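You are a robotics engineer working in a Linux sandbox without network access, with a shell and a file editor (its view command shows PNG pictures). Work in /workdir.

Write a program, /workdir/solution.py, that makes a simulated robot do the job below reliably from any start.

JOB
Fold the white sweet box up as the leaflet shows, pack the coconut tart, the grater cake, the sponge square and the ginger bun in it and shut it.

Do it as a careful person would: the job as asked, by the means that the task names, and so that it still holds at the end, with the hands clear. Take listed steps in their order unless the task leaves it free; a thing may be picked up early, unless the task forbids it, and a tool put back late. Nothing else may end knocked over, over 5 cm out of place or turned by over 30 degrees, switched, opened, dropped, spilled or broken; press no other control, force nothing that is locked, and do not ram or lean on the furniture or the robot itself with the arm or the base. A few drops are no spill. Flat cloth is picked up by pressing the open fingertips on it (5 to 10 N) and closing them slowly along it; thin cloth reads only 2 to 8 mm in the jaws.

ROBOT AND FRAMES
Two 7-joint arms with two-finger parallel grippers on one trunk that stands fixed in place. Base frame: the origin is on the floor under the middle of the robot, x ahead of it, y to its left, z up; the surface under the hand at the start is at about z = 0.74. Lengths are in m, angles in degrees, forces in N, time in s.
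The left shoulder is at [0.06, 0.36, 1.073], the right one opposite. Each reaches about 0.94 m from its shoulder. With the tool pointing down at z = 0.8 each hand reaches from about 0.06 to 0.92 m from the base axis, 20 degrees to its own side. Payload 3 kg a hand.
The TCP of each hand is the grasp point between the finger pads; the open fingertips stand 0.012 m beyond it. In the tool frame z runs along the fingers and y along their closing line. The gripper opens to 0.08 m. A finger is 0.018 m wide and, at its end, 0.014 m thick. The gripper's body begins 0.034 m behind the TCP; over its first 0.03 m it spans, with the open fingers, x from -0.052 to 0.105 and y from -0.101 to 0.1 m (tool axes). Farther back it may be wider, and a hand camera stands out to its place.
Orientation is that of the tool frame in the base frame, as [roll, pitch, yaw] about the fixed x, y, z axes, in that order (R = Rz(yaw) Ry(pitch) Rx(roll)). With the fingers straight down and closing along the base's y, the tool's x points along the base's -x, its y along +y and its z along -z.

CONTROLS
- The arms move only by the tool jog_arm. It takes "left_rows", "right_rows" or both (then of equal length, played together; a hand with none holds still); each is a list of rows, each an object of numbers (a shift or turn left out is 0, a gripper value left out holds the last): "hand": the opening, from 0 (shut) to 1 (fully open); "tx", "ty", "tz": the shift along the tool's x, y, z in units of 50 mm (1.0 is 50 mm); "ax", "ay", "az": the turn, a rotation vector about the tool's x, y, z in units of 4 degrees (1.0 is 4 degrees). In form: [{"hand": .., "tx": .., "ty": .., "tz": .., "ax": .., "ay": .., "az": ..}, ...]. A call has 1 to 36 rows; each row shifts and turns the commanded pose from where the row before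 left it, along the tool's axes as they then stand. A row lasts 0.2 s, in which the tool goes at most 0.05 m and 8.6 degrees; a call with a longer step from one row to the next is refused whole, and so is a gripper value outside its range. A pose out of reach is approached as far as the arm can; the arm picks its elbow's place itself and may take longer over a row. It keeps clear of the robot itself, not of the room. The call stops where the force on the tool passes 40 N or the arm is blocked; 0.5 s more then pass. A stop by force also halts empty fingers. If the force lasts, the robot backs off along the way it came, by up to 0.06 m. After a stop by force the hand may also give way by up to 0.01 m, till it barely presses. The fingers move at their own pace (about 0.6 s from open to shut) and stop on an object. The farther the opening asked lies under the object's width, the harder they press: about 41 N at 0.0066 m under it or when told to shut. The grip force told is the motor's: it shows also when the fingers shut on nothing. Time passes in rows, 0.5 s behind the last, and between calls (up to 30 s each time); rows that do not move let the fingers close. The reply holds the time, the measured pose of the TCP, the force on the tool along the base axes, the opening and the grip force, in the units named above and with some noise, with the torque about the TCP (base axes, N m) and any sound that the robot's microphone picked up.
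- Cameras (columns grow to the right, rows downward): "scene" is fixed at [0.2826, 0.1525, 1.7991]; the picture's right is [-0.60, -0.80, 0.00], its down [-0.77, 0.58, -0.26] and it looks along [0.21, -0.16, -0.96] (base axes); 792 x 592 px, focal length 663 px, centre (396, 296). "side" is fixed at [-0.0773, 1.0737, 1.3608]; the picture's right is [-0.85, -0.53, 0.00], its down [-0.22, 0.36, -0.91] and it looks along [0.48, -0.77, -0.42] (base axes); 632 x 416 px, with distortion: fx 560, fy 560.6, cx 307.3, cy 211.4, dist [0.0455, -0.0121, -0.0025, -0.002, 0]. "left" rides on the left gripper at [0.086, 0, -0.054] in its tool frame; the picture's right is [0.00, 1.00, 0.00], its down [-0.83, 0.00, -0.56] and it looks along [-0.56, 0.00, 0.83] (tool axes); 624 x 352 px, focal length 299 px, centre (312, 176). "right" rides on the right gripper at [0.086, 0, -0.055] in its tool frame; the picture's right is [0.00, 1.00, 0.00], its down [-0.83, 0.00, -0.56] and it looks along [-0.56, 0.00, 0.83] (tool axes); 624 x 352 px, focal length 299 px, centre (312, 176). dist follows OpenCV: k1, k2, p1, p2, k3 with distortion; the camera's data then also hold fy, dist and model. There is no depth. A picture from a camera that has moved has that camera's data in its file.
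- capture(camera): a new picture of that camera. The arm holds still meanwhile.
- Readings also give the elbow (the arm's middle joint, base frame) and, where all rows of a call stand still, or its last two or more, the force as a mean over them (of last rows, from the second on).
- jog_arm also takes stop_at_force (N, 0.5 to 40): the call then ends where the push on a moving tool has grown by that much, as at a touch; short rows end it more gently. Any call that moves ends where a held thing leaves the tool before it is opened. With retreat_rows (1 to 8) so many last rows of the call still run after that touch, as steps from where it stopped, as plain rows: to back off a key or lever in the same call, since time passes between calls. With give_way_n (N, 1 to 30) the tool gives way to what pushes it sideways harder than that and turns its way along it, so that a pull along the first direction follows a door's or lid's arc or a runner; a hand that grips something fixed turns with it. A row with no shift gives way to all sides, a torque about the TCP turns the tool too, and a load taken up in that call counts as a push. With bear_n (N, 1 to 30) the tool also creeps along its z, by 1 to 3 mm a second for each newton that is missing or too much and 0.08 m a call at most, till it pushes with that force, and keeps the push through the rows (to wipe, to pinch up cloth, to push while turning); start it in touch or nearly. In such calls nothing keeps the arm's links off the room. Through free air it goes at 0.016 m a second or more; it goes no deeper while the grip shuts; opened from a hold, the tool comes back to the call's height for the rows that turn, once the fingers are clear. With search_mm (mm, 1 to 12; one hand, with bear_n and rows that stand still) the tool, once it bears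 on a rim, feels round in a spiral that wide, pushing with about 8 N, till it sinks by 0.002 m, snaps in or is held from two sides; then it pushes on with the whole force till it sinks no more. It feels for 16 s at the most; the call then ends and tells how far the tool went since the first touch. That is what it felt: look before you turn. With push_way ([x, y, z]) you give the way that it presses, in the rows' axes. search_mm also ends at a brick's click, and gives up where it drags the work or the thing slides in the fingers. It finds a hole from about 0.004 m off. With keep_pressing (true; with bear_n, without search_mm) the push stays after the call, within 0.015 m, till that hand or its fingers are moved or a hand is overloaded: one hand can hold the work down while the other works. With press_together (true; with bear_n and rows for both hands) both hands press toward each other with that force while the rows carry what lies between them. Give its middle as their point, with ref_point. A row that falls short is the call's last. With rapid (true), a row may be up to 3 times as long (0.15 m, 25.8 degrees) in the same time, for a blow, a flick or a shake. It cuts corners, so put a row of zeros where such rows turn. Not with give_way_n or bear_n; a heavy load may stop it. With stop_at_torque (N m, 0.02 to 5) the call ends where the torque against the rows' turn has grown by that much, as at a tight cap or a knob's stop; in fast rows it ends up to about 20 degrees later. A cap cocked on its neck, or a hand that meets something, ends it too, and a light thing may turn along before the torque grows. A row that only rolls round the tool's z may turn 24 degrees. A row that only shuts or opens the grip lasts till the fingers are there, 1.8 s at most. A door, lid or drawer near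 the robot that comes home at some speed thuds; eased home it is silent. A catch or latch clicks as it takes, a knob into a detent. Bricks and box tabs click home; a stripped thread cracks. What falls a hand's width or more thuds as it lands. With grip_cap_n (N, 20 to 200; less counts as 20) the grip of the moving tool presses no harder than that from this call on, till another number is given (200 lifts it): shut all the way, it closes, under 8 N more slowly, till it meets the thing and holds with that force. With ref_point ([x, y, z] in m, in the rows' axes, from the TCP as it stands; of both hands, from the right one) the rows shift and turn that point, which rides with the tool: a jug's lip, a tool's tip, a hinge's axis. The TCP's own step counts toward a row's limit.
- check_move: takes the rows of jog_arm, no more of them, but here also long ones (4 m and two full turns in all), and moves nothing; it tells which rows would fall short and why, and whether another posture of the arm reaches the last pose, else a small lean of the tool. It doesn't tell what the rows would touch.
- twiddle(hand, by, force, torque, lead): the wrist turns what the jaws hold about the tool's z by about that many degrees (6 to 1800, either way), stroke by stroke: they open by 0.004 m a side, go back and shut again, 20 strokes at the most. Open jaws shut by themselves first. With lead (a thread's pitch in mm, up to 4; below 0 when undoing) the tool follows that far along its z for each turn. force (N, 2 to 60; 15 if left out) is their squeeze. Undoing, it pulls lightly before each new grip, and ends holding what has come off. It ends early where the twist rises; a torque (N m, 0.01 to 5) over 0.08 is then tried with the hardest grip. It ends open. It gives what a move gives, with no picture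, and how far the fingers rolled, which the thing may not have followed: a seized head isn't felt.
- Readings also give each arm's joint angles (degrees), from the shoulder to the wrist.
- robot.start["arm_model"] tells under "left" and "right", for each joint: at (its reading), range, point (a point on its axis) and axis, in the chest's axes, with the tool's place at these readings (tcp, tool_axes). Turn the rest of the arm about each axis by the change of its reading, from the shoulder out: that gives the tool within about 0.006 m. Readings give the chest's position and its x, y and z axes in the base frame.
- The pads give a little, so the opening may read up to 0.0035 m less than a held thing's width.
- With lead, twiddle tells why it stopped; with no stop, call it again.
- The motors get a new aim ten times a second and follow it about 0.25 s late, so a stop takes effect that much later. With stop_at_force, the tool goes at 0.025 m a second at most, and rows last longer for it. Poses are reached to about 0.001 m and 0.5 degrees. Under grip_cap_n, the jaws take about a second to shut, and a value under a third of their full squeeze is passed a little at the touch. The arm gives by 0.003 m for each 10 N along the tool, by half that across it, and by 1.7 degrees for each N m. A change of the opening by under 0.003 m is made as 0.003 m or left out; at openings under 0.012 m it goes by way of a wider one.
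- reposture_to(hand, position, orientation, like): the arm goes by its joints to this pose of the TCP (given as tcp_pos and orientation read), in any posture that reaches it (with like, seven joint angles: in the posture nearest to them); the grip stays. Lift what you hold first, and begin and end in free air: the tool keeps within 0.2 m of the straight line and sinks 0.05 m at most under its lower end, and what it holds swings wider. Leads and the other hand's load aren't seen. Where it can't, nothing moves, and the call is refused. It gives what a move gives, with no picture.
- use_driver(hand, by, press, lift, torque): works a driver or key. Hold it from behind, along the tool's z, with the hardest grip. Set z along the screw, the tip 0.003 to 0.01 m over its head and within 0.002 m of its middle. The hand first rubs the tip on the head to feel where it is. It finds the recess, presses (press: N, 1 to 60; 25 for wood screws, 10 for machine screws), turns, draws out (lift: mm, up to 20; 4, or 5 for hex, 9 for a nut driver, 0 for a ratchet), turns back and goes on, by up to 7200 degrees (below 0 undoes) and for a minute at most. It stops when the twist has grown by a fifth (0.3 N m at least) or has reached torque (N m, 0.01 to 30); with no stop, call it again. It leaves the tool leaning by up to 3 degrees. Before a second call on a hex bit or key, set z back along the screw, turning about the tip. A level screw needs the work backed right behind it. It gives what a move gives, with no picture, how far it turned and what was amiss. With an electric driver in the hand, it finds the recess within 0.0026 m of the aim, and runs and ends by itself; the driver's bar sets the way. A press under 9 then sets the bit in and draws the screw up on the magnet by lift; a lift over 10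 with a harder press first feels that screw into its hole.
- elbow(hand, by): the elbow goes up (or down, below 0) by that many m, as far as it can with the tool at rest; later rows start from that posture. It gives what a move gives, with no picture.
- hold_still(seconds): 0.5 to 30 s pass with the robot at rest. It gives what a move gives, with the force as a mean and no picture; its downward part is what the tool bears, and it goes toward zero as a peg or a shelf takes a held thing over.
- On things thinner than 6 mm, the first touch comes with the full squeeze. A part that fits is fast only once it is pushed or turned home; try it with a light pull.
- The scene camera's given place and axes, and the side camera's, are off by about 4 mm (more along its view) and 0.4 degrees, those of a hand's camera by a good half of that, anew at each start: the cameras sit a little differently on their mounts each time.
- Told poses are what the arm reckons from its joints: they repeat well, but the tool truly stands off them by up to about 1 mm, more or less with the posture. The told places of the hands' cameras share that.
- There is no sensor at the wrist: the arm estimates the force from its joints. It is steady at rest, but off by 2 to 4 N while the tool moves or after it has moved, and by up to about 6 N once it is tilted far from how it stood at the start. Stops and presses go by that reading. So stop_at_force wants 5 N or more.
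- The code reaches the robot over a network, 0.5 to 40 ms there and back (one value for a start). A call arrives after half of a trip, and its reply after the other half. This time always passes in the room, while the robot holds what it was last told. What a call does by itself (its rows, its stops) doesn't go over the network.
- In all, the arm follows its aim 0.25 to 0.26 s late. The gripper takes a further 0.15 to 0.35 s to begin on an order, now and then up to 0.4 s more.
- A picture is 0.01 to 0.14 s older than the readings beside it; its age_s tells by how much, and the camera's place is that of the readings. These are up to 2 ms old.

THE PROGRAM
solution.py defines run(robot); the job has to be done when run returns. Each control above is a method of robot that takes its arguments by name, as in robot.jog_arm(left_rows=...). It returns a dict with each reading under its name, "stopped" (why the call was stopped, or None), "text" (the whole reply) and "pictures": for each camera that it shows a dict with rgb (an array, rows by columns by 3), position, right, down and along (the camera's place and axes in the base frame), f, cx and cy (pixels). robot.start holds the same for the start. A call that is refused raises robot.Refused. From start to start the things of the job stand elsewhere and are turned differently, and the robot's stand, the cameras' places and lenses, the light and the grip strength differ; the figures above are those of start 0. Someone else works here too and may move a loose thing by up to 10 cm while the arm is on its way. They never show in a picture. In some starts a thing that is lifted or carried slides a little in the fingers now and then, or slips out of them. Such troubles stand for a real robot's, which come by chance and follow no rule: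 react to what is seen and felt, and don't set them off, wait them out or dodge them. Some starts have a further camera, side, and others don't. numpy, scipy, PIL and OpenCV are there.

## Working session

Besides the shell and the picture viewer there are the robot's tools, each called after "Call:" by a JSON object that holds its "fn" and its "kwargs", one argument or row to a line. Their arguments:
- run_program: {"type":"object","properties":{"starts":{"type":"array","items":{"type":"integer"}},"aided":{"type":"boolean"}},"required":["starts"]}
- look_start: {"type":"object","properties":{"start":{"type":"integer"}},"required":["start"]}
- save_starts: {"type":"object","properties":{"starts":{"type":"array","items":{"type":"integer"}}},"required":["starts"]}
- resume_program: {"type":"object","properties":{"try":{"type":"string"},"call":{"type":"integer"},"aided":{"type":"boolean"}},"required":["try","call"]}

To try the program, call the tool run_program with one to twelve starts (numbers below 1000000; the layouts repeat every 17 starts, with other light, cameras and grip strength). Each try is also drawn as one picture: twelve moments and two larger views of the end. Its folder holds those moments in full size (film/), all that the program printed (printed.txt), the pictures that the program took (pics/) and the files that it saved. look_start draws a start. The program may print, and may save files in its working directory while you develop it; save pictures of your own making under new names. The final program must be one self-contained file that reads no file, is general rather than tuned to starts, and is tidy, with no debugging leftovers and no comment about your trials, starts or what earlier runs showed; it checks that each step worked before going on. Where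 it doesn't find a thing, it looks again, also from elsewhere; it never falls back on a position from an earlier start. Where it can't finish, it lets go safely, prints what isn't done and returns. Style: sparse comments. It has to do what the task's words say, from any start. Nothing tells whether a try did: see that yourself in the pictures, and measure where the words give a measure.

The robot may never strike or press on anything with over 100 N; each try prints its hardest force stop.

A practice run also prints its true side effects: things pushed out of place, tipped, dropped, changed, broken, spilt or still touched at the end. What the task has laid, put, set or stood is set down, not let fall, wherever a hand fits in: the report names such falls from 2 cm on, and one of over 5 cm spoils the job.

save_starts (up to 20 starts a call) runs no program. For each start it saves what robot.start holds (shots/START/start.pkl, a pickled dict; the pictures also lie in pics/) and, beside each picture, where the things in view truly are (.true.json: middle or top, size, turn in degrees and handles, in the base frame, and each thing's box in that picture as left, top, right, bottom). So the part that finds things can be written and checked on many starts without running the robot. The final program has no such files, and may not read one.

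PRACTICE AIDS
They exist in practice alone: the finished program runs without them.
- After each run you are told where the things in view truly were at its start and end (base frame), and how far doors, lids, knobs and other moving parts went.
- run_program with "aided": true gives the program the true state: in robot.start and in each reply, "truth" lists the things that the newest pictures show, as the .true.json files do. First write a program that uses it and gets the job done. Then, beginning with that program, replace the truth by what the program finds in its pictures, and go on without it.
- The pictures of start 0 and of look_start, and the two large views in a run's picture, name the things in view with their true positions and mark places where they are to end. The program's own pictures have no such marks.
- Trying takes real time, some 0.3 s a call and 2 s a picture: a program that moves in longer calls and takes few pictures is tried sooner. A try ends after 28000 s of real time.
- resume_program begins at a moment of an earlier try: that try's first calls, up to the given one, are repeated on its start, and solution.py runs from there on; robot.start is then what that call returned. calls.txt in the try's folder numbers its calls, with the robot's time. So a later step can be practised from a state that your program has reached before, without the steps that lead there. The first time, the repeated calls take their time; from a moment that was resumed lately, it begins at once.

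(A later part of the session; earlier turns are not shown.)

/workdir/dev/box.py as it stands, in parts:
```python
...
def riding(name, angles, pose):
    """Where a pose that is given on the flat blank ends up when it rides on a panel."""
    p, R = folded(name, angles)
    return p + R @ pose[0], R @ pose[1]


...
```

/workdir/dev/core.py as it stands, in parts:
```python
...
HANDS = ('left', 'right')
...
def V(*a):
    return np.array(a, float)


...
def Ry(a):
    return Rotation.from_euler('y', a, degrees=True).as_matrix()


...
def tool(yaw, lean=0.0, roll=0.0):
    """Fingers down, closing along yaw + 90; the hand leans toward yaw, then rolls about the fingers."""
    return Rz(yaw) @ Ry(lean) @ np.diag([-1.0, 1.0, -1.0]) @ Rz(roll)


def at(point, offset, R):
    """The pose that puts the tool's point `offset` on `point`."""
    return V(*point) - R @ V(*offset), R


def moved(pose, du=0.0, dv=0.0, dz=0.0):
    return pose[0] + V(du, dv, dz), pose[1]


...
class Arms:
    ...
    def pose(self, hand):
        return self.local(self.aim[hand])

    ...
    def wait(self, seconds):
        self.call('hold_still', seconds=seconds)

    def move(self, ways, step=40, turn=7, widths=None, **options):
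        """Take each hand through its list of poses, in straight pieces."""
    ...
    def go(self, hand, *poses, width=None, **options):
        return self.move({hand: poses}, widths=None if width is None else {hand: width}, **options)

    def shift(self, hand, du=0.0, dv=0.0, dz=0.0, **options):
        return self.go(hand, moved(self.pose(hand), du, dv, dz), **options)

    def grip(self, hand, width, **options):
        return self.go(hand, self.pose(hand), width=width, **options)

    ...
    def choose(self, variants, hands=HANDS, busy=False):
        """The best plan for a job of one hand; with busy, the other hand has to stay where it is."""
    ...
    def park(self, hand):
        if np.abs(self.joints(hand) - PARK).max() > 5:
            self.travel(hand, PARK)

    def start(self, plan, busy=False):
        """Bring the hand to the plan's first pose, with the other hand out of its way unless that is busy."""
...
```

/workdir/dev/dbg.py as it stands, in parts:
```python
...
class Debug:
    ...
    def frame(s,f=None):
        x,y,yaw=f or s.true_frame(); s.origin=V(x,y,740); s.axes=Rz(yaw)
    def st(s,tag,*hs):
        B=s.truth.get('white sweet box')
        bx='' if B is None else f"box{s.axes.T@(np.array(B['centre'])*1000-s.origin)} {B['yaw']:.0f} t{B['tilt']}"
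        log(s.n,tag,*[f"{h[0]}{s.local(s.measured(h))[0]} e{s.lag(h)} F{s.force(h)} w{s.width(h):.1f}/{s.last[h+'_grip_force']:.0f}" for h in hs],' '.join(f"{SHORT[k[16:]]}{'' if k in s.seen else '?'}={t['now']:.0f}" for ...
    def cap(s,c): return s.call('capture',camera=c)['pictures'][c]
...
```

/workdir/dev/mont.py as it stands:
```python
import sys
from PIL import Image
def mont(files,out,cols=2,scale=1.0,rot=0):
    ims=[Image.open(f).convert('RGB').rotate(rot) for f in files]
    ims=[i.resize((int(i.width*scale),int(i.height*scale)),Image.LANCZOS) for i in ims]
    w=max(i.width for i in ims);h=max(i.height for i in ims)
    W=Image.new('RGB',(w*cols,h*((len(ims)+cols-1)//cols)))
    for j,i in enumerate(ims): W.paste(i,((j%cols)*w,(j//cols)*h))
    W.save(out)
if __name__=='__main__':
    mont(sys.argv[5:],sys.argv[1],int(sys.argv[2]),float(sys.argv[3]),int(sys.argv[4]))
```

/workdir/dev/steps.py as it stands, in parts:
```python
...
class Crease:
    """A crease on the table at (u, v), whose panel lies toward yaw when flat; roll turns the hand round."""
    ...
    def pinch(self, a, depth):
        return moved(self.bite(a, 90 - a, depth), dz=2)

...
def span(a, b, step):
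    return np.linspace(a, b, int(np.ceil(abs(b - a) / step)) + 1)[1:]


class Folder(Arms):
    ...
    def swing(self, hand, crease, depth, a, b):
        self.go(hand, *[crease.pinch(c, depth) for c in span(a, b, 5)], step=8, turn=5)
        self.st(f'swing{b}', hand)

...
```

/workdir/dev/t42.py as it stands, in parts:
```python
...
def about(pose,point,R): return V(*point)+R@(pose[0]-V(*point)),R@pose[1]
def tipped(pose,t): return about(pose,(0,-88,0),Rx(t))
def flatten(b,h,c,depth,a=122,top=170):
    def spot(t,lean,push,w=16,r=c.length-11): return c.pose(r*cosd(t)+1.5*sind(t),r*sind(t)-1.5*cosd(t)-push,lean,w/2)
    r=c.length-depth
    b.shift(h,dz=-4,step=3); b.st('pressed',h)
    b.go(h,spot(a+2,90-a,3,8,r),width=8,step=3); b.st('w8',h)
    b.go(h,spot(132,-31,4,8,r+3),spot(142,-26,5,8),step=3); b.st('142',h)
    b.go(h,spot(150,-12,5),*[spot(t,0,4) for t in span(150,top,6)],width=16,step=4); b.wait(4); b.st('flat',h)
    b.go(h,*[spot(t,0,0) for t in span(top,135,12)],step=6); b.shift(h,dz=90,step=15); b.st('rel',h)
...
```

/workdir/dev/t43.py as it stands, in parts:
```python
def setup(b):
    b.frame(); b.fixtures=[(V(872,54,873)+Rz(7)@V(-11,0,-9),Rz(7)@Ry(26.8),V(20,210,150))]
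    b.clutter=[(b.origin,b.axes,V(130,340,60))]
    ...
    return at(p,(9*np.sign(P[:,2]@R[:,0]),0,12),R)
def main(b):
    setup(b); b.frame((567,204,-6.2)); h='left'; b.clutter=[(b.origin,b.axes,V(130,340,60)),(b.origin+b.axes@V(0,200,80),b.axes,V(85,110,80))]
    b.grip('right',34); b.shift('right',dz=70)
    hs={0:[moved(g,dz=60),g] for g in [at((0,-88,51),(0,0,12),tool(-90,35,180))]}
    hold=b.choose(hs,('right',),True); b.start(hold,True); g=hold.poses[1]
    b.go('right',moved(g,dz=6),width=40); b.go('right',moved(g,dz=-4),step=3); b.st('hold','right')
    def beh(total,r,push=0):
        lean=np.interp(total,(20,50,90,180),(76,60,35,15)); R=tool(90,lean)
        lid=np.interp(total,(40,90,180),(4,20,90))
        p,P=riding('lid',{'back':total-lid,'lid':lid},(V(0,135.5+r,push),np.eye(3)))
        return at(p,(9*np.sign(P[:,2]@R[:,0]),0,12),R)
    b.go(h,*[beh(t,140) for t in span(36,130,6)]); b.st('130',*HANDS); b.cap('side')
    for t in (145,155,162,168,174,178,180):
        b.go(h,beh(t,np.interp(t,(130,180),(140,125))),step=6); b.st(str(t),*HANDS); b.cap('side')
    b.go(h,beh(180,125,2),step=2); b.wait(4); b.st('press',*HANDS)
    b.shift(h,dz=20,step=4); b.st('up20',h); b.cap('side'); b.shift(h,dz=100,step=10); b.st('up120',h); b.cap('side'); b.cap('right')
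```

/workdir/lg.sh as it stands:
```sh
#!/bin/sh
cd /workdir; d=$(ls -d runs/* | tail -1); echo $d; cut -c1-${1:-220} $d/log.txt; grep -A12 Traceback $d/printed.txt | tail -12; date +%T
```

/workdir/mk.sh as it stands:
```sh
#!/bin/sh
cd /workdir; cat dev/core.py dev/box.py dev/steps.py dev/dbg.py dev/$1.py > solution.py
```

Call:
{"fn": "resume_program", "kwargs": {
  "try": "067_start3",
  "call": 262,
  "aided": true
}}

```text
start 3: the program ran to its end; ended at 484 s after 27 calls; force stops 0; side effects: sweet box front is still touched; sweet box roll is still touched; picture: runs/068_start3/film.png
truly, at the start (base frame, m): white sweet box middle [0.5, 0.208, 0.741], turned -7.0 degrees; coconut tart middle [0.635, -0.133, 0.762], turned 162.0 degrees; white sweet box inside top [0.501, 0.21, 0.743], turned -7.0 degrees; grater cake middle [0.609, -0.211, 0.762], turned 166.0 degrees; sponge square middle [0.583, -0.288, 0.762], turned 157.0 degrees; ginger bun middle [0.557, -0.366, 0.762], turned 162.0 degrees; cooling board middle [0.596, -0.249, 0.746], turned 162.0 degrees; white sweet box right side middle [0.606, 0.195, 0.741], turned to 0.0 degrees (shut 90.0, open 0.0); white sweet box right back ear middle [0.62, 0.304, 0.741], turned to 0.0 degrees (shut 90.0, open 0.0); white sweet box right front ear middle [0.592, 0.083, 0.741], turned to -0.0 degrees (shut 90.0, open 0.0); leaflet middle [0.872, 0.054, 0.873], turned -83.0 degrees; white sweet box back wall middle [0.514, 0.318, 0.741], turned to -0.0 degrees (shut 90.0, open 0.0); white sweet box front wall middle [0.486, 0.098, 0.741], turned to -0.0 degrees (shut 90.0, open 0.0); white sweet box wall top middle [0.483, 0.07, 0.741], turned to -0.0 degrees (shut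 90.0, open 0.0); white sweet box right lid wing middle [0.623, 0.415, 0.741], turned to 0.0 degrees (shut 90.0, open 0.0); white sweet box inner wall middle [0.48, 0.043, 0.741], turned to 0.0 degrees (shut 90.0, open 0.0)
truly, at the end (base frame, m): white sweet box middle [0.566, 0.204, 0.741], turned -6.0 degrees; coconut tart middle [0.635, -0.133, 0.762], turned 162.0 degrees; grater cake middle [0.609, -0.211, 0.762], turned 166.0 degrees; sponge square middle [0.583, -0.288, 0.762], turned 157.0 degrees; ginger bun middle [0.557, -0.366, 0.762], turned 162.0 degrees; white sweet box wall top middle [0.557, 0.121, 0.791], turned to 80.1 degrees (shut 90.0, open 0.0); white sweet box front wall middle [0.557, 0.117, 0.766], turned to 89.6 degrees (shut 90.0, open 0.0); white sweet box inner wall middle [0.558, 0.124, 0.767], turned to 98.9 degrees (shut 90.0, open 0.0); white sweet box lid flap middle [0.575, 0.279, 0.933], turned to 100.0 degrees (shut 90.0, open 0.0); white sweet box right side middle [0.648, 0.195, 0.766], turned to 89.0 degrees (shut 90.0, open 0.0); white sweet box left side middle [0.485, 0.213, 0.766], turned to 89.0 degrees (shut 90.0, open 0.0); white sweet box right lid wing middle [0.651, 0.283, 0.86], turned to 95.1 degrees (shut 90.0, open 0.0); white sweet box lid middle [0.578, 0.31, 0.859], turned to 49.6 degrees (shut 90.0, open 0.0); white sweet box left lid wing middle [0.5, 0.299, 0.86], turned to 91.6 degrees (shut 90.0, open 0.0); white sweet box left back ear middle [0.521, 0.294, 0.766], turned to 86.1 degrees (shut 90.0, open 0.0); white sweet box back wall middle [0.578, 0.306, 0.76], turned to 48.8 degrees (shut 90.0, open 0.0)
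truly, parts that move: white sweet box right side turns from 90 (shut) to 0 (open) degrees: 0 at the start, 0 to 89 on the way, 89 at the end; white sweet box right back ear turns from 90 (shut) to 0 (open) degrees: 0 at the start, 0 to 82.2 on the way, 82 at the end; white sweet box right front ear turns from 90 (shut) to 0 (open) degrees: -0 at the start, -0 to 90 on the way, 89.6 at the end; white sweet box back wall turns from 90 (shut) to 0 (open) degrees: -0 at the start, -14.8 to 48.8 on the way, 48.8 at the end; white sweet box front wall turns from 90 (shut) to 0 (open) degrees: -0 at the start, -0 to 90.5 on the way, 89.6 at the end; white sweet box wall top turns from 90 (shut) to 0 (open) degrees: -0 at the start, -0 to 80.1 on the way, 80.1 at the end; white sweet box right lid wing turns from 90 (shut) to 0 (open) degrees: 0 at the start, 0 to 99.9 on the way, 95.1 at the end; white sweet box inner wall turns from 90 (shut) to 0 (open) degrees: 0 at the start, 0 to 101.2 on the way, 98.9 at the end
```

```bash
cd /workdir && ./lg.sh 260 | sed -E 's/([LR][BFS]|WT|IW|FW)\??=[0-9]* //g'; ls runs/068*/pics; cat mont.py
```

```text
runs/068_start3
2 plan right 0 room 73/99 [ 38.  34.   6. 109.  63.  22. -98.]
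6 hold r[ -0.  -94.4  61.2] e[-0.   0.5  4.4] F[ 0.8 -0.8  8.9] w40.3/0 FL=100 LID=4 RW=95 LW=92 box[0. 0. 1.] -6 t0
7 130 l[  1.   21.3 164.6] e[ 1.   0.9 -0. ] F[-0.1  1.1  1.6] w0.0/34 r[  0.1 -94.2  61.2] e[0.1 0.6 4.4] F[ 0.6 -0.3  9.3] w40.3/0 FL=100 LID=36 RW=95 LW=92 box[0. 0. 2.] -6 t0
9 145 l[  1.3  -3.6 136.6] e[1.3 0.5 0. ] F[2.2 2.3 0.5] w0.0/34 r[  0.1 -94.3  61.2] e[0.1 0.5 4.4] F[ 1.  -0.2  9.2] w40.3/0 FL=100 LID=53 RW=95 LW=92 box[0. 0. 2.] -6 t0
11 155 l[  1.2 -14.2 115.8] e[1.2 1.3 0.1] F[2.4 0.1 1.8] w0.0/34 r[  0.2 -94.3  61.2] e[0.2 0.6 4.4] F[ 1.  -0.7  9.5] w40.3/0 FL=100 LID=63 RW=95 LW=92 box[0. 0. 1.] -6 t0
13 162 l[  1.9 -36.8 106.4] e[1.9 1.4 0. ] F[3.1 2.8 0.2] w0.0/34 r[  0.2 -94.2  61.2] e[0.2 0.7 4.4] F[ 1.6 -0.5  8.6] w40.3/0 FL=100 LID=71 RW=95 LW=92 box[0. 0. 1.] -6 t0
15 168 l[  1.5 -40.2  92.8] e[ 1.5  1.5 -0. ] F[0.4 2.  1.8] w0.0/33 r[  0.2 -94.3  61.2] e[0.2 0.6 4.4] F[1.8 0.5 8.2] w40.3/0 FL=100 LID=77 RW=95 LW=92 box[0. 0. 1.] -6 t0
17 174 l[  2.1 -41.5  81. ] e[2.1 2.1 1.7] F[0.3 4.8 6.2] w0.0/34 r[  0.3 -94.7  60.9] e[0.3 0.2 4.1] F[ 0.2 -1.8  7.4] w40.3/0 FL=100 LID=82 RW=95 LW=92 box[0. 0. 2.] -6 t0
19 178 l[  2.6 -42.8  75.4] e[2.6 1.3 5.1] F[-1.4  4.8 16.2] w0.0/34 r[  0.5 -95.4  60.5] e[ 0.5 -0.5  3.7] F[-0.3 -1.9  5.1] w40.6/1 FL=100 LID=85 RW=95 LW=92 box[0. 0. 2.] -6 t0
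21 180 l[  3.1 -42.9  75. ] e[3.1 1.2 9.1] F[-3.2  4.1 22.6] w0.0/34 r[  0.6 -95.3  60.4] e[ 0.6 -0.4  3.6] F[ 0.1 -2.3  4.1] w40.6/0 FL=100 LID=86 RW=95 LW=92 box[0. 0. 2.] -6 t0
24 press l[  3.9 -43.3  74.5] e[ 3.9  0.8 10.6] F[-2.3  3.3 27.2] w0.0/34 r[  0.8 -95.3  60.4] e[ 0.8 -0.4  3.6] F[ 1.5 -2.   3.8] w40.3/1 FL=100 LID=86 RW=95 LW=92 box[0. 0. 2.] -6 t0
25 up20 l[  0.9 -40.1  80.4] e[ 0.9  4.  -3.5] F[ 2.1  7.6 -5.2] w0.0/34 FL=100 LID=84 RW=95 LW=92 box[-1.  -0.1  1. ] -6 t0
27 jog_arm TEXT ['left hand out of reach, approached as far as the arm can: row 9 (row 9: the arm would meet the other arm; short by 0.004 m and 0.0 degrees)'] STOP None
TROUBLE a pose was out of reach
27 halt l[  1.  -42.5 170.5] e[0. 0. 0.] F[ 0.8 -0.  -1.2] w0.0/34 r[  0.7 -94.6  61.2] e[0.7 0.3 4.4] F[ 3.6 -1.4  8.2] w40.3/0 FL=100 LID=50 RW=95 LW=92 box[-1.  -0.1  1. ] -6 t0
08:50:11
315_side.json
315_side.png
324_side.json
324_side.png
326_side.json
326_side.png
328_side.json
328_side.png
330_side.json
330_side.png
332_side.json
332_side.png
334_side.json
334_side.png
336_side.json
336_side.png
338_side.json
338_side.png
342_side.json
342_side.pngcat: mont.py: No such file or directory
```

```bash
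cd /workdir && ls . dev; cat dev/mont.py; cat > /tmp/m.py <<'E'
import sys,cv2,numpy as np,glob
d=sys.argv[1]; x0,y0,x1,y1=map(int,sys.argv[2].split(',')); k=float(sys.argv[3]); n=int(sys.argv[4])
ims=[cv2.resize(cv2.imread(glob.glob(f'{d}/pics/{a}*.png')[0])[y0:y1,x0:x1],None,fx=k,fy=k,interpolation=cv2.INTER_CUBIC) for a in sys.argv[5:]]
while len(ims)%n: ims.append(ims[0]*0)
cv2.imwrite('/tmp/m.png',np.vstack([np.hstack(ims[i:i+n]) for i in range(0,len(ims),n)]))
E
cp /tmp/m.py dev/crop.py; python dev/crop.py runs/068_start3 110,150,370,380 1.5 3 324 330 334 338 342 315
```

```text
.:
dev
lg.sh
mk.sh
pics
runs
shots
solution.py
start0

dev:
box.py
clear.py
core.py
dbg.py
geo.py
kin.py
lay.py
lib1.py
lib2.py
mont.py
off.py
old
rect.py
starts.py
steps.py
t20.py
t21.py
t22.py
t23.py
t24.py
t25.py
t26.py
t27.py
t28.py
t29.py
t30.py
t31.py
t32.py
t33.py
t34.py
t35.py
t36.py
t37.py
t38.py
t39.py
t40.py
t41.py
t42.py
t43.py
import sys
from PIL import Image
def mont(files,out,cols=2,scale=1.0,rot=0):
    ims=[Image.open(f).convert('RGB').rotate(rot) for f in files]
    ims=[i.resize((int(i.width*scale),int(i.height*scale)),Image.LANCZOS) for i in ims]
    w=max(i.width for i in ims);h=max(i.height for i in ims)
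    W=Image.new('RGB',(w*cols,h*((len(ims)+cols-1)//cols)))
    for j,i in enumerate(ims): W.paste(i,((j%cols)*w,(j//cols)*h))
    W.save(out)
if __name__=='__main__':
    mont(sys.argv[5:],sys.argv[1],int(sys.argv[2]),float(sys.argv[3]),int(sys.argv[4]))
```

View /tmp/m.png

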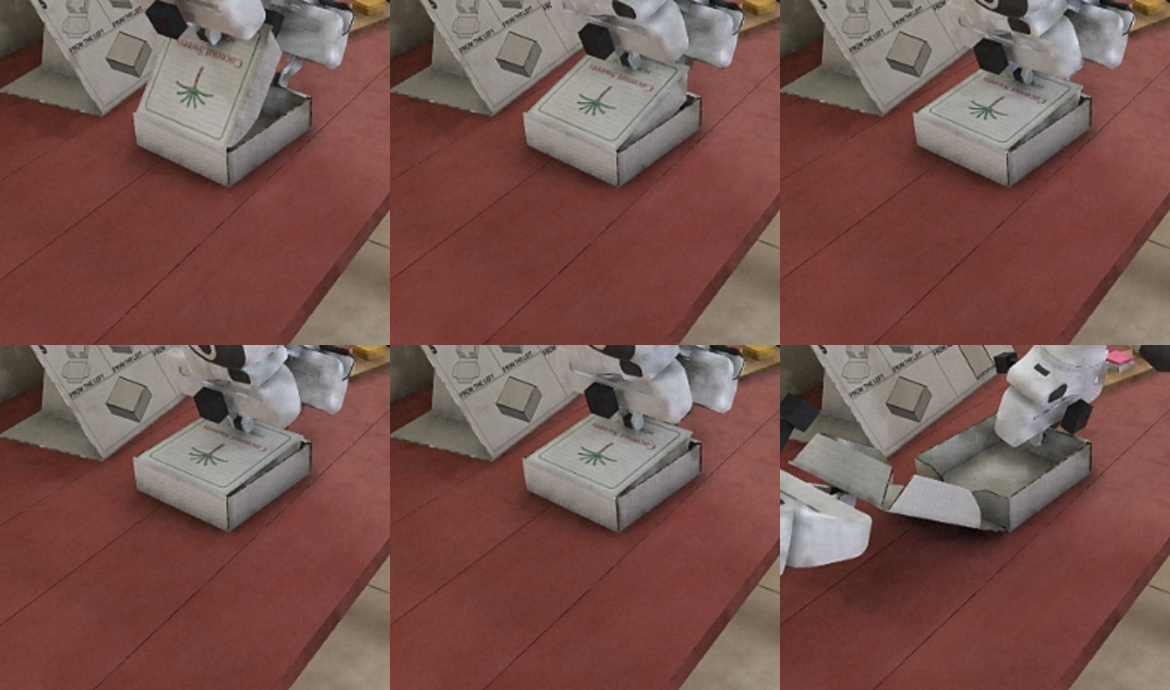

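```bash
cd /workdir && python - <<'E'
s=open('dev/t43.py').read()
a=s.index('def main')
s=s[:a]+'''def main(b):
    setup(b); b.frame((566.5,204,-6.2)); h='left'
    def beh(total,r,push=0):
        lean=np.interp(total,(20,50,90,180),(76,60,35,15)); R=tool(90,lean)
        lid=np.interp(total,(40,90,180),(4,20,90))
        p,P=riding('lid',{'back':total-lid,'lid':lid},(V(0,135.5+r,push),np.eye(3)))
        return at(p,(9*np.sign(P[:,2]@R[:,0]),0,12),R)
    b.shift('right',dv=-8,dz=10,step=4); b.shift('right',dv=-100,dz=60); b.st('free',h); b.cap('side')
    for t in (155,162,168,174,178,180):
        b.go(h,beh(t,np.interp(t,(130,180),(140,125))),step=6); b.st(str(t),h); b.cap('side')
    b.go(h,beh(180,125,2),step=2); b.wait(4); b.st('press',h); b.cap('side')
    b.shift(h,dz=10,step=3); b.st('up10',h); b.shift(h,dz=10,step=3); b.st('up20',h); b.cap('side'); b.shift(h,dz=100,step=10); b.st('up120',h); b.cap('side'); b.cap('right')
'''
open('dev/t44.py','w').write(s)
E
./mk.sh t44
```

```text
(no output)
```

Call:
{"fn": "resume_program", "kwargs": {
  "try": "068_start3",
  "call": 271,
  "aided": true
}}

```text
start 3: the program ran to its end; ended at 487 s after 24 calls; force stops 0; side effects: sweet box lid is still touched; picture: runs/069_start3/film.png
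truly, at the start (base frame, m): white sweet box middle [0.5, 0.208, 0.741], turned -7.0 degrees; coconut tart middle [0.635, -0.133, 0.762], turned 162.0 degrees; white sweet box inside top [0.501, 0.21, 0.743], turned -7.0 degrees; grater cake middle [0.609, -0.211, 0.762], turned 166.0 degrees; sponge square middle [0.583, -0.288, 0.762], turned 157.0 degrees; ginger bun middle [0.557, -0.366, 0.762], turned 162.0 degrees; cooling board middle [0.596, -0.249, 0.746], turned 162.0 degrees; white sweet box right side middle [0.606, 0.195, 0.741], turned to 0.0 degrees (shut 90.0, open 0.0); white sweet box right back ear middle [0.62, 0.304, 0.741], turned to 0.0 degrees (shut 90.0, open 0.0); white sweet box right front ear middle [0.592, 0.083, 0.741], turned to -0.0 degrees (shut 90.0, open 0.0); leaflet middle [0.872, 0.054, 0.873], turned -83.0 degrees; white sweet box back wall middle [0.514, 0.318, 0.741], turned to -0.0 degrees (shut 90.0, open 0.0); white sweet box front wall middle [0.486, 0.098, 0.741], turned to -0.0 degrees (shut 90.0, open 0.0); white sweet box wall top middle [0.483, 0.07, 0.741], turned to -0.0 degrees (shut 90.0, open 0.0); white sweet box right lid wing middle [0.623, 0.415, 0.741], turned to 0.0 degrees (shut 90.0, open 0.0); white sweet box inner wall middle [0.48, 0.043, 0.741], turned to 0.0 degrees (shut 90.0, open 0.0)
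truly, at the end (base frame, m): white sweet box middle [0.561, 0.173, 0.741], turned -6.0 degrees; coconut tart middle [0.635, -0.133, 0.762], turned 162.0 degrees; white sweet box inside top [0.561, 0.174, 0.743], turned -6.0 degrees; grater cake middle [0.609, -0.211, 0.762], turned 166.0 degrees; sponge square middle [0.583, -0.288, 0.762], turned 157.0 degrees; ginger bun middle [0.557, -0.366, 0.762], turned 162.0 degrees; white sweet box lid flap middle [0.559, 0.152, 0.894], turned to 99.9 degrees (shut 90.0, open 0.0); white sweet box lid middle [0.566, 0.218, 0.849], turned to 57.7 degrees (shut 90.0, open 0.0); white sweet box wall top middle [0.553, 0.09, 0.791], turned to 79.8 degrees (shut 90.0, open 0.0); white sweet box right lid wing middle [0.639, 0.194, 0.839], turned to 95.1 degrees (shut 90.0, open 0.0); white sweet box left lid wing middle [0.488, 0.209, 0.839], turned to 91.6 degrees (shut 90.0, open 0.0); white sweet box front wall middle [0.552, 0.086, 0.766], turned to 89.5 degrees (shut 90.0, open 0.0); white sweet box inner wall middle [0.553, 0.093, 0.768], turned to 99.2 degrees (shut 90.0, open 0.0); white sweet box right front ear middle [0.605, 0.084, 0.766], turned to 89.6 degrees (shut 90.0, open 0.0); white sweet box left front ear middle [0.501, 0.095, 0.766], turned to 89.6 degrees (shut 90.0, open 0.0); white sweet box right side middle [0.643, 0.164, 0.766], turned to 89.3 degrees (shut 90.0, open 0.0)
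truly, parts that move: white sweet box right side turns from 90 (shut) to 0 (open) degrees: 0 at the start, 0 to 89.3 on the way, 89.3 at the end; white sweet box right back ear turns from 90 (shut) to 0 (open) degrees: 0 at the start, 0 to 0 on the way, 0 at the end; white sweet box right front ear turns from 90 (shut) to 0 (open) degrees: -0 at the start, -0 to 89.6 on the way, 89.6 at the end; white sweet box back wall turns from 90 (shut) to 0 (open) degrees: -0 at the start, -0 to 90.5 on the way, 90.5 at the end; white sweet box front wall turns from 90 (shut) to 0 (open) degrees: -0 at the start, -0 to 89.8 on the way, 89.5 at the end; white sweet box wall top turns from 90 (shut) to 0 (open) degrees: -0 at the start, -0 to 79.8 on the way, 79.8 at the end; white sweet box right lid wing turns from 90 (shut) to 0 (open) degrees: 0 at the start, 0 to 95.1 on the way, 95.1 at the end; white sweet box inner wall turns from 90 (shut) to 0 (open) degrees: 0 at the start, 0 to 100.7 on the way, 99.2 at the end
```

```bash
cd /workdir && ./lg.sh 260 | sed -E 's/([LR][BFS]|WT|IW|FW)\??=[0-9]* //g'; ls runs/069*/pics | grep png | xargs
```

```text
runs/069_start3
2 free l[  1.6  -3.7 137. ] e[0.  0.  0.1] F[2.1 0.9 0.4] w0.0/34 LID=52 FL=100 RW=95 LW=92 BW=90 box[-0.1 -4.   1. ] -6 t0
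4 155 l[  0.7 -15.  115.9] e[0.7 0.6 0.2] F[3.1 2.6 0.6] w0.0/34 LID=62 FL=100 RW=95 LW=92 BW?=90 box[-0.8 -6.1  1. ] -6 t0
6 162 l[  0.1 -37.2 106.3] e[ 0.1  1.  -0.1] F[0.4 0.9 1.9] w0.0/34 LID=67 FL=100 RW=95 LW=92 BW?=90 box[ -0.9 -24.2   1. ] -6 t0
8 168 l[  0.6 -40.7  92.4] e[ 0.6  1.  -0.4] F[1.2 0.3 3. ] w0.0/34 LID=74 FL=100 RW=95 LW=92 BW?=90 box[ -0.9 -24.2   1. ] -6 t0
10 174 l[  0.8 -42.6  79.3] e[0.8 1.  0. ] F[ 1.2 -0.4  2.2] w0.0/34 LID=82 FL=100 RW=95 LW=92 BW?=90 box[ -1.  -23.2   1. ] -6 t0
12 178 l[  0.3 -43.2  70.1] e[ 0.3  0.8 -0.2] F[1.4 0.4 2.6] w0.0/34 LID=87 FL=100 RW=95 LW=92 BW?=90 box[ -2.  -23.4   2. ] -6 t0
14 180 l[  0.1 -43.   65.8] e[ 0.1  1.1 -0.1] F[2.6 1.7 3. ] w0.0/34 LID=90 FL=100 RW=95 LW=92 BW?=90 box[ -1.1 -22.2   1. ] -6 t0
17 press l[  0.2 -43.1  63.9] e[ 0.2  1.  -0. ] F[2.9 2.1 2.5] w0.0/34 LID=91 FL=100 RW=95 LW=92 BW?=90 box[ -1.1 -22.2   1. ] -6 t0
19 up10 l[  0.4 -42.7  73.5] e[ 0.4  1.4 -0.4] F[1.8 1.5 1.4] w0.0/34 LID=86 FL=100 RW=95 LW=92 BW?=90 box[ -1.  -23.2   1. ] -6 t0
20 up20 l[  0.2 -42.3  83.8] e[ 0.2  1.8 -0.1] F[ 1.8  0.2 -0.3] w0.0/34 LID=82 FL=100 RW=95 LW=92 BW?=90 box[ -1.9 -24.3   1. ] -6 t0
22 up120 l[  0.2 -42.8 184.6] e[0.2 1.3 0.7] F[2.  0.6 0.6] w0.0/34 LID=58 FL=100 RW=95 LW=92 BW?=90 box[ -2.1 -31.4   1. ] -6 t0
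08:52:13
329_side.png 331_side.png 333_side.png 335_side.png 337_side.png 339_side.png 342_side.png 345_side.png 348_side.png 350_side.png 351_right.png
```

```bash
cd /workdir && python - <<'E'
s=open('dev/t42.py').read()
a=s.index('def main')
s=s[:a]+'''def beh(total,r,push=0,roll=180):
    lean=np.interp(total,(20,50,90,130,180),(76,60,35,25,10)); R=tool(90,lean)
    lid=np.interp(total,(40,90,140,180),(4,20,50,90))
    p,P=riding('lid',{'back':total-lid,'lid':lid},(V(0,135.5+r,push),np.eye(3)))
    return at(p,(9*np.sign(P[:,2]@R[:,0]),0,12),R)
def main(b):
    setup(b); h='left'; D=15
    hs={(l,r):[moved(g,dz=60),g,tipped(g,20),moved(g,du=70)] for l in (20,) for r in (0,) for g in [about(Crease(0,-83.5,-90,50,r).pose(0,26,0),(0,-83.5,40),Ry(-l))]}
    b.park('left'); hold=b.choose(hs,('right',)); g=hold.poses[1]
    b.start(hold); b.grip('right',34); b.go('right',g); b.grip('right',0)
    def tip(t): b.go('right',tipped(moved(g,dz=1 if t else -1),t),turn=4)
    b.go('right',tipped(moved(g,dz=4),4),tipped(moved(g,du=70,dz=4),4),moved(g,du=70,dz=-1),step=15); b.origin=b.origin+b.axes@V(70,0,0); b.clutter=[(b.origin,b.axes,V(130,340,60))]
    b.cap('side'); b.st('moved','right')
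    for u,v,yaw,L,top in ((0,298,90,40,166),(77,235,0,41,122),(-77,235,180,41,122)):
        W=lambda r: Crease(u,v,yaw,L,r)
        work=b.choose({r:[c.pose(35,130,0),c.pinch(70,D),c.pinch(122,D),c.pose(-30,5,0)] for r in (0,180) for c in [W(r)]},(h,),True)
        b.start(work,True); c=W(work.key); b.grip(h,50); tip(12)
        p=c.pinch(70,D); o=c.axes[:,0]
        def out(d,dz): return moved(p,*(o*d+V(0,0,dz)))
        b.go(h,out(16,70),out(16,0),step=15)
        b.go(h,out(8,0),step=4)
        b.go(h,out(4,0),width=28,step=3); b.st('half',h)
        b.move({'right':[g],h:[p]},step=6,turn=4,widths={h:0}); b.wait(0.5); b.st('down',*HANDS)
        b.swing(h,c,D,70,122)
        if top>125: flatten(b,h,c,D,top=top)
        else: b.wait(4); b.swing(h,c,D,122,75); b.grip(h,30); b.shift(h,dz=90); b.st('rel')
    b.cap('side')
    work=b.choose({0:[moved(beh(24,140),dv=60,dz=-10),beh(24,140),beh(55,140),beh(92,140)]},(h,),True)
    b.start(work,True); b.grip(h,0); tip(18); b.go(h,moved(beh(24,140),dz=-10)); b.st('under',h); tip(0); b.st('on',h)
    b.go(h,*[beh(t,140) for t in span(24,84,6)]); b.st('raised',*HANDS); b.cap('side')
    b.grip('right',34); b.shift('right',dz=70)
    hs={0:[moved(g,dz=60),g] for g in [at((0,-88,51),(0,0,12),tool(-90,35,180))]}
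    hold=b.choose(hs,('right',),True); b.start(hold,True); g=hold.poses[1]
    b.go('right',moved(g,dz=6),width=40); b.go('right',moved(g,dz=-4),step=3); b.st('hold','right')
    for t in (100,110,120,130,140,150):
        b.go(h,beh(t,130),step=8); b.st(str(t),*HANDS); b.cap('side')
'''
open('dev/t45.py','w').write(s)
E
./mk.sh t45
```

```text
(no output)
```

Call:
{"fn": "resume_program", "kwargs": {
  "try": "053_start3",
  "call": 180,
  "aided": true
}}

```text
start 3: the program ran to its end; ended at 401 s after 51 calls; force stops 0; side effects: sweet box front is still touched; sweet box inner is still touched; picture: runs/070_start3/film.png
truly, at the start (base frame, m): white sweet box middle [0.5, 0.208, 0.741], turned -7.0 degrees; coconut tart middle [0.635, -0.133, 0.762], turned 162.0 degrees; white sweet box inside top [0.501, 0.21, 0.743], turned -7.0 degrees; grater cake middle [0.609, -0.211, 0.762], turned 166.0 degrees; sponge square middle [0.583, -0.288, 0.762], turned 157.0 degrees; ginger bun middle [0.557, -0.366, 0.762], turned 162.0 degrees; cooling board middle [0.596, -0.249, 0.746], turned 162.0 degrees; white sweet box right side middle [0.606, 0.195, 0.741], turned to 0.0 degrees (shut 90.0, open 0.0); white sweet box right back ear middle [0.62, 0.304, 0.741], turned to 0.0 degrees (shut 90.0, open 0.0); white sweet box right front ear middle [0.592, 0.083, 0.741], turned to -0.0 degrees (shut 90.0, open 0.0); leaflet middle [0.872, 0.054, 0.873], turned -83.0 degrees; white sweet box back wall middle [0.514, 0.318, 0.741], turned to -0.0 degrees (shut 90.0, open 0.0); white sweet box front wall middle [0.486, 0.098, 0.741], turned to -0.0 degrees (shut 90.0, open 0.0); white sweet box wall top middle [0.483, 0.07, 0.741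], turned to -0.0 degrees (shut 90.0, open 0.0); white sweet box right lid wing middle [0.623, 0.415, 0.741], turned to 0.0 degrees (shut 90.0, open 0.0); white sweet box inner wall middle [0.48, 0.043, 0.741], turned to 0.0 degrees (shut 90.0, open 0.0)
truly, at the end (base frame, m): white sweet box middle [0.568, 0.203, 0.742], turned -6.0 degrees; coconut tart middle [0.635, -0.133, 0.762], turned 162.0 degrees; white sweet box inside top [0.568, 0.205, 0.743], turned -6.0 degrees; grater cake middle [0.609, -0.211, 0.762], turned 166.0 degrees; sponge square middle [0.583, -0.288, 0.762], turned 157.0 degrees; ginger bun middle [0.557, -0.366, 0.762], turned 162.0 degrees; white sweet box wall top middle [0.559, 0.12, 0.791], turned to 81.0 degrees (shut 90.0, open 0.0); white sweet box inner wall middle [0.559, 0.124, 0.767], turned to 99.4 degrees (shut 90.0, open 0.0); white sweet box front wall middle [0.559, 0.117, 0.766], turned to 89.6 degrees (shut 90.0, open 0.0); white sweet box right front ear middle [0.611, 0.115, 0.767], turned to 89.6 degrees (shut 90.0, open 0.0); white sweet box left front ear middle [0.507, 0.126, 0.767], turned to 89.6 degrees (shut 90.0, open 0.0); white sweet box left lid wing middle [0.507, 0.431, 0.759], turned to 69.0 degrees (shut 90.0, open 0.0); white sweet box right side middle [0.649, 0.195, 0.766], turned to 88.9 degrees (shut 90.0, open 0.0); white sweet box left side middle [0.486, 0.212, 0.766], turned to 89.0 degrees (shut 90.0, open 0.0); white sweet box lid flap middle [0.598, 0.497, 0.761], turned to 99.8 degrees (shut 90.0, open 0.0); white sweet box lid middle [0.59, 0.419, 0.742], turned to 0.0 degrees (shut 90.0, open 0.0)
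truly, parts that move: white sweet box right side turns from 90 (shut) to 0 (open) degrees: 0 at the start, 0 to 89 on the way, 88.9 at the end; white sweet box right back ear turns from 90 (shut) to 0 (open) degrees: 0 at the start, 0 to 81.4 on the way, 81.4 at the end; white sweet box right front ear turns from 90 (shut) to 0 (open) degrees: -0 at the start, -0 to 90 on the way, 89.6 at the end; white sweet box back wall turns from 90 (shut) to 0 (open) degrees: -0 at the start, -0.1 to -0 on the way, 0 at the end; white sweet box front wall turns from 90 (shut) to 0 (open) degrees: -0 at the start, -0 to 90.5 on the way, 89.6 at the end; white sweet box wall top turns from 90 (shut) to 0 (open) degrees: -0 at the start, -0 to 81 on the way, 81 at the end; white sweet box right lid wing turns from 90 (shut) to 0 (open) degrees: 0 at the start, 0 to 121.7 on the way, 69.4 at the end; white sweet box inner wall turns from 90 (shut) to 0 (open) degrees: 0 at the start, 0 to 101.1 on the way, 99.4 at the end
```

```bash
cd /workdir && ./lg.sh 260 | sed -E 's/([LR][BFS]|WT|IW|FW)\??=[0-9]* //g'; ls runs/070*/pics | grep png | xargs
```

```text
runs/070_start3
2 repost left 318.6 [-42.9  -5.    7.6 124.9   1.1  55.2 -35.6] [-35.  -5.   0. 125.   0.  55. -35.]
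2 plan right (20, 0) room 59/99 [ 50.  33.  -0. 111. -35.  29. -94.]
8 moved r[  1.3 -83.2  39.5] e[1.1 0.3 1. ] F[1.9 2.6 2.6] w9.2/44 box[1.3 0.4 2. ] -6 t0
8 plan left 0 room 51/99 [-17.  19.  -1. 123.   0.  38. -24.]
14 half l[  0.4 319.   38.7] e[0.4 4.3 0.4] F[0.5 7.8 0.7] w28.7/4 LID=-7 FL=7 box[ 1.  -5.6 18. ] -6 t11
16 down l[  0.4 312.5  41. ] e[0.4 1.9 2.7] F[-0.3  5.2  8. ] w2.0/44 r[  1.6 -84.3  39.5] e[ 1.4 -0.8 -0. ] F[ 1.3 -4.1  1.1] w9.2/44 FL=69 box[ 1.6 -1.5  1. ] -6 t0
17 swing122 l[  0.5 277.2  37.4] e[ 0.5 -1.2  2.5] F[ 3.4 -2.   8. ] w2.0/44 FL=122 box[0.2 1.3 2. ] -6 t0
18 pressed l[  0.4 276.7  37. ] e[ 0.4 -1.7  6.1] F[ 0.2 -2.9 15.4] w2.0/44 FL=123 box[0.2 1.3 2. ] -6 t0
19 w8 l[  0.2 276.8  29. ] e[0.2 1.3 0.9] F[2.3 2.6 4.3] w8.3/2 FL=124 box[ 0.5 -0.7  2. ] -6 t0
20 142 l[ -0.3 269.7  25.1] e[-0.3  2.5  0.5] F[1.1 5.  3.8] w9.6/8 FL=143 box[ 0.6 -1.6  2. ] -6 t0
22 flat l[  0.5 262.6  18.8] e[0.5 0.4 0.8] F[1.1 0.2 2.3] w15.8/0 FL=172 box[0.3 0.3 2. ] -6 t0
24 rel l[ -0.3 271.3 124.9] e[-0.3  0.8 -0.2] F[ 1.7  0.1 -1.8] w15.5/0 FL=100 box[1.3 0.4 2. ] -6 t0
24 plan left 0 room 43/99 [ -10.   30.    5.  105.   -3.   45. -100.]
30 half l[ 94.6 236.7  39.9] e[0.6 1.7 0.7] F[5.9 2.7 0.8] w28.7/5 LID=-6 FL=100 RW=10 box[-2.3 -3.  18. ] -5 t11
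32 down l[ 89.8 237.7  39.6] e[-0.2  2.7  0.4] F[4.8 6.8 1.4] w2.3/45 r[  1.6 -84.8  39.7] e[ 1.5 -1.3  0.2] F[-0.6 -4.1  0.2] w9.2/44 LID=-6 FL=100 RW=69 box[ 1.6 -1.5  3. ] -6 t1
33 swing122 l[ 56.9 237.8  36.3] e[0.  2.8 0.6] F[4.4 4.8 0.5] w2.3/44 LID=-5 FL=100 RW=122 box[ 0.5 -0.7  3. ] -6 t1
35 swing75 l[ 86.5 237.7  40.7] e[-0.4  2.7  0.5] F[1.  5.8 0.6] w2.3/44 LID=-4 FL=100 RW=75 box[ 0.5 -0.7  3. ] -6 t1
37 rel FL=100 RW=69 box[0.3 0.3 2. ] -6 t0
37 plan left 0 room 52/99 [-18.   0.   6. 151.  -0.  29.  72.]
38 repost left 379.4 [-11.5   0.4  -0.5 151.    0.4  28.6  71.5] [-17.8   0.4   6.  151.   -0.1  28.6  72.2]
43 half l[-94.3 236.1  39.8] e[-0.3  1.1  0.6] F[0.4 2.9 0.8] w29.0/3 LID=-5 FL=100 RW?=69 LW=8 box[ 3.7 -3.3 18. ] -7 t11
45 down l[-89.4 237.4  40.4] e[0.6 2.4 1.2] F[0.  4.5 2.9] w2.3/44 r[  1.1 -84.6  39.6] e[ 0.9 -1.1  0.1] F[ 3.  -4.5  0.8] w9.2/44 LID=-5 FL=100 RW?=69 LW=68 box[ 1.6 -1.5  3. ] -6 t1
46 swing122 l[-57.1 236.9  36. ] e[-0.3  1.9  0.3] F[-0.5  4.8  3.7] w2.3/44 FL=100 RW?=69 LW=121 box[ 0.5 -0.7  2. ] -6 t0
48 swing75 l[-87.  236.9  40.8] e[-0.2  1.9  0.6] F[2.8 4.5 0.1] w2.0/44 FL=100 RW?=69 LW=75 box[ 1.4 -0.6  2. ] -6 t0
50 rel FL=100 RW?=69 LW=69 box[1.3 0.4 2. ] -6 t0
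TROUBLE no posture reaches the work
51 halt l[-86.3 235.6 130.9] e[0.6 0.6 0.7] F[1.4 2.  0. ] w30.0/0 r[  0.9 -82.7  39.7] e[0.7 0.8 0.2] F[ 3.9  3.  -0.6] w9.2/44 FL=100 RW?=69 LW=69 box[1.3 0.4 2. ] -6 t0
08:55:24
233_side.png 279_side.png
```

```bash
cd /workdir && python - <<'E'
s=open('dev/t45.py').read()
a=s.index('def beh(')
s=s[:a]+'''def beh(total,push=0,over=20):
    lean=np.interp(total,(48,90,130,180),(42,30,22,8)); R=tool(90,lean)
    lid=np.interp(total,(10,40,90,140,180),(0,10,20,50,90))
    p,P=riding('lid',{'back':total-lid,'lid':lid},(V(0,299.5,push),np.eye(3)))
    if total<48: return at(p,(9,0,12-over),R)
    return at(p-over*P[:,1]-9*abs(P[:,2]@R[:,0])*P[:,2],(0,0,12),R)
def main(b):
    setup(b); h='left'; b.frame((568,203.5,-6.2)); b.clutter=[(b.origin,b.axes,V(130,340,60))]; g=b.pose('right')
    def tip(t): b.go('right',tipped(moved(g,dz=1 if t else -1),t),turn=4)
    work=b.choose({0:[moved(beh(12),dv=30,dz=60),beh(12),beh(55),beh(92),beh(140)]},(h,),True)
    b.start(work,True); b.grip(h,0); tip(16); b.go(h,moved(beh(12),dv=20),beh(12),step=8); b.st('under',h); b.cap('side')
    b.move({'right':[tipped(moved(g,dz=1),t) for t in span(16,0,4)],h:[beh(t) for t in span(12,24,3)]},step=15); tip(0); b.st('on',h); b.cap('side')
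    b.go(h,*[beh(t) for t in span(24,84,6)]); b.st('raised',*HANDS); b.cap('side')
    b.grip('right',34); b.shift('right',dz=70)
    hs={0:[moved(g,dz=60),g] for g in [at((0,-88,51),(0,0,12),tool(-90,35,180))]}
    hold=b.choose(hs,('right',),True); b.start(hold,True); g=hold.poses[1]
    b.go('right',moved(g,dz=6),width=40); b.go('right',moved(g,dz=-4),step=3); b.st('hold','right')
    for t in (100,110,120,130,140,150):
        b.go(h,beh(t),step=8); b.st(str(t),*HANDS); b.cap('side')
'''
open('dev/t46.py','w').write(s)
E
./mk.sh t46
```

```text
(no output)
```

Call:
{"fn": "resume_program", "kwargs": {
  "try": "070_start3",
  "call": 231,
  "aided": true
}}

```text
start 3: the program ran to its end; ended at 401 s after 0 calls; force stops 0; side effects: sweet box front is still touched; sweet box inner is still touched; picture: runs/071_start3/film.png
truly, at the start (base frame, m): white sweet box middle [0.5, 0.208, 0.741], turned -7.0 degrees; coconut tart middle [0.635, -0.133, 0.762], turned 162.0 degrees; white sweet box inside top [0.501, 0.21, 0.743], turned -7.0 degrees; grater cake middle [0.609, -0.211, 0.762], turned 166.0 degrees; sponge square middle [0.583, -0.288, 0.762], turned 157.0 degrees; ginger bun middle [0.557, -0.366, 0.762], turned 162.0 degrees; cooling board middle [0.596, -0.249, 0.746], turned 162.0 degrees; white sweet box right side middle [0.606, 0.195, 0.741], turned to 0.0 degrees (shut 90.0, open 0.0); white sweet box right back ear middle [0.62, 0.304, 0.741], turned to 0.0 degrees (shut 90.0, open 0.0); white sweet box right front ear middle [0.592, 0.083, 0.741], turned to -0.0 degrees (shut 90.0, open 0.0); leaflet middle [0.872, 0.054, 0.873], turned -83.0 degrees; white sweet box back wall middle [0.514, 0.318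, 0.741], turned to -0.0 degrees (shut 90.0, open 0.0); white sweet box front wall middle [0.486, 0.098, 0.741], turned to -0.0 degrees (shut 90.0, open 0.0); white sweet box wall top middle [0.483, 0.07, 0.741], turned to -0.0 degrees (shut 90.0, open 0.0); white sweet box right lid wing middle [0.623, 0.415, 0.741], turned to 0.0 degrees (shut 90.0, open 0.0); white sweet box inner wall middle [0.48, 0.043, 0.741], turned to 0.0 degrees (shut 90.0, open 0.0)
truly, at the end (base frame, m): white sweet box middle [0.568, 0.203, 0.742], turned -6.0 degrees; coconut tart middle [0.635, -0.133, 0.762], turned 162.0 degrees; white sweet box inside top [0.568, 0.205, 0.743], turned -6.0 degrees; grater cake middle [0.609, -0.211, 0.762], turned 166.0 degrees; sponge square middle [0.583, -0.288, 0.762], turned 157.0 degrees; ginger bun middle [0.557, -0.366, 0.762], turned 162.0 degrees; white sweet box wall top middle [0.559, 0.12, 0.791], turned to 81.0 degrees (shut 90.0, open 0.0); white sweet box inner wall middle [0.559, 0.124, 0.767], turned to 99.4 degrees (shut 90.0, open 0.0); white sweet box front wall middle [0.559, 0.117, 0.766], turned to 89.6 degrees (shut 90.0, open 0.0); white sweet box right front ear middle [0.611, 0.115, 0.767], turned to 89.6 degrees (shut 90.0, open 0.0); white sweet box left front ear middle [0.507, 0.126, 0.767], turned to 89.6 degrees (shut 90.0, open 0.0); white sweet box left lid wing middle [0.507, 0.431, 0.759], turned to 69.0 degrees (shut 90.0, open 0.0); white sweet box right side middle [0.649, 0.195, 0.766], turned to 88.9 degrees (shut 90.0, open 0.0); white sweet box left side middle [0.486, 0.212, 0.766], turned to 89.0 degrees (shut 90.0, open 0.0); white sweet box lid flap middle [0.598, 0.497, 0.761], turned to 99.8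 degrees (shut 90.0, open 0.0); white sweet box lid middle [0.59, 0.419, 0.742], turned to 0.0 degrees (shut 90.0, open 0.0)
truly, parts that move: white sweet box right side turns from 90 (shut) to 0 (open) degrees: 0 at the start, 0 to 89 on the way, 88.9 at the end; white sweet box right back ear turns from 90 (shut) to 0 (open) degrees: 0 at the start, 0 to 81.4 on the way, 81.4 at the end; white sweet box right front ear turns from 90 (shut) to 0 (open) degrees: -0 at the start, -0 to 90 on the way, 89.6 at the end; white sweet box back wall turns from 90 (shut) to 0 (open) degrees: -0 at the start, -0.1 to -0 on the way, 0 at the end; white sweet box front wall turns from 90 (shut) to 0 (open) degrees: -0 at the start, -0 to 90.5 on the way, 89.6 at the end; white sweet box wall top turns from 90 (shut) to 0 (open) degrees: -0 at the start, -0 to 81 on the way, 81 at the end; white sweet box right lid wing turns from 90 (shut) to 0 (open) degrees: 0 at the start, 0 to 121.7 on the way, 69.4 at the end; white sweet box inner wall turns from 90 (shut) to 0 (open) degrees: 0 at the start, 0 to 101.1 on the way, 99.4 at the end
```

```bash
cd /workdir && ./lg.sh 260 | sed -E 's/([LR][BFS]|WT|IW|FW)\??=[0-9]* //g'; ls runs/071*/pics | grep png | xargs
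```

```text
runs/071_start3
TROUBLE no posture reaches the work
0 halt l[-88.9 234.  130.9] e[0. 0. 0.] F[1.4 2.  0. ] w30.0/0 r[ -0.2 -83.7  39.4] e[0. 0. 0.] F[ 3.9  3.  -0.6] w9.2/44 LW=69 FL=100 box[ 0.1 -0.5  2. ] -6 t0
08:58:51
280_side.png
```

```bash
cd /workdir && sed -i 's/,beh(92),beh(140)\]/,beh(84)]/' dev/t46.py && ./mk.sh t46
```

```text
(no output)
```

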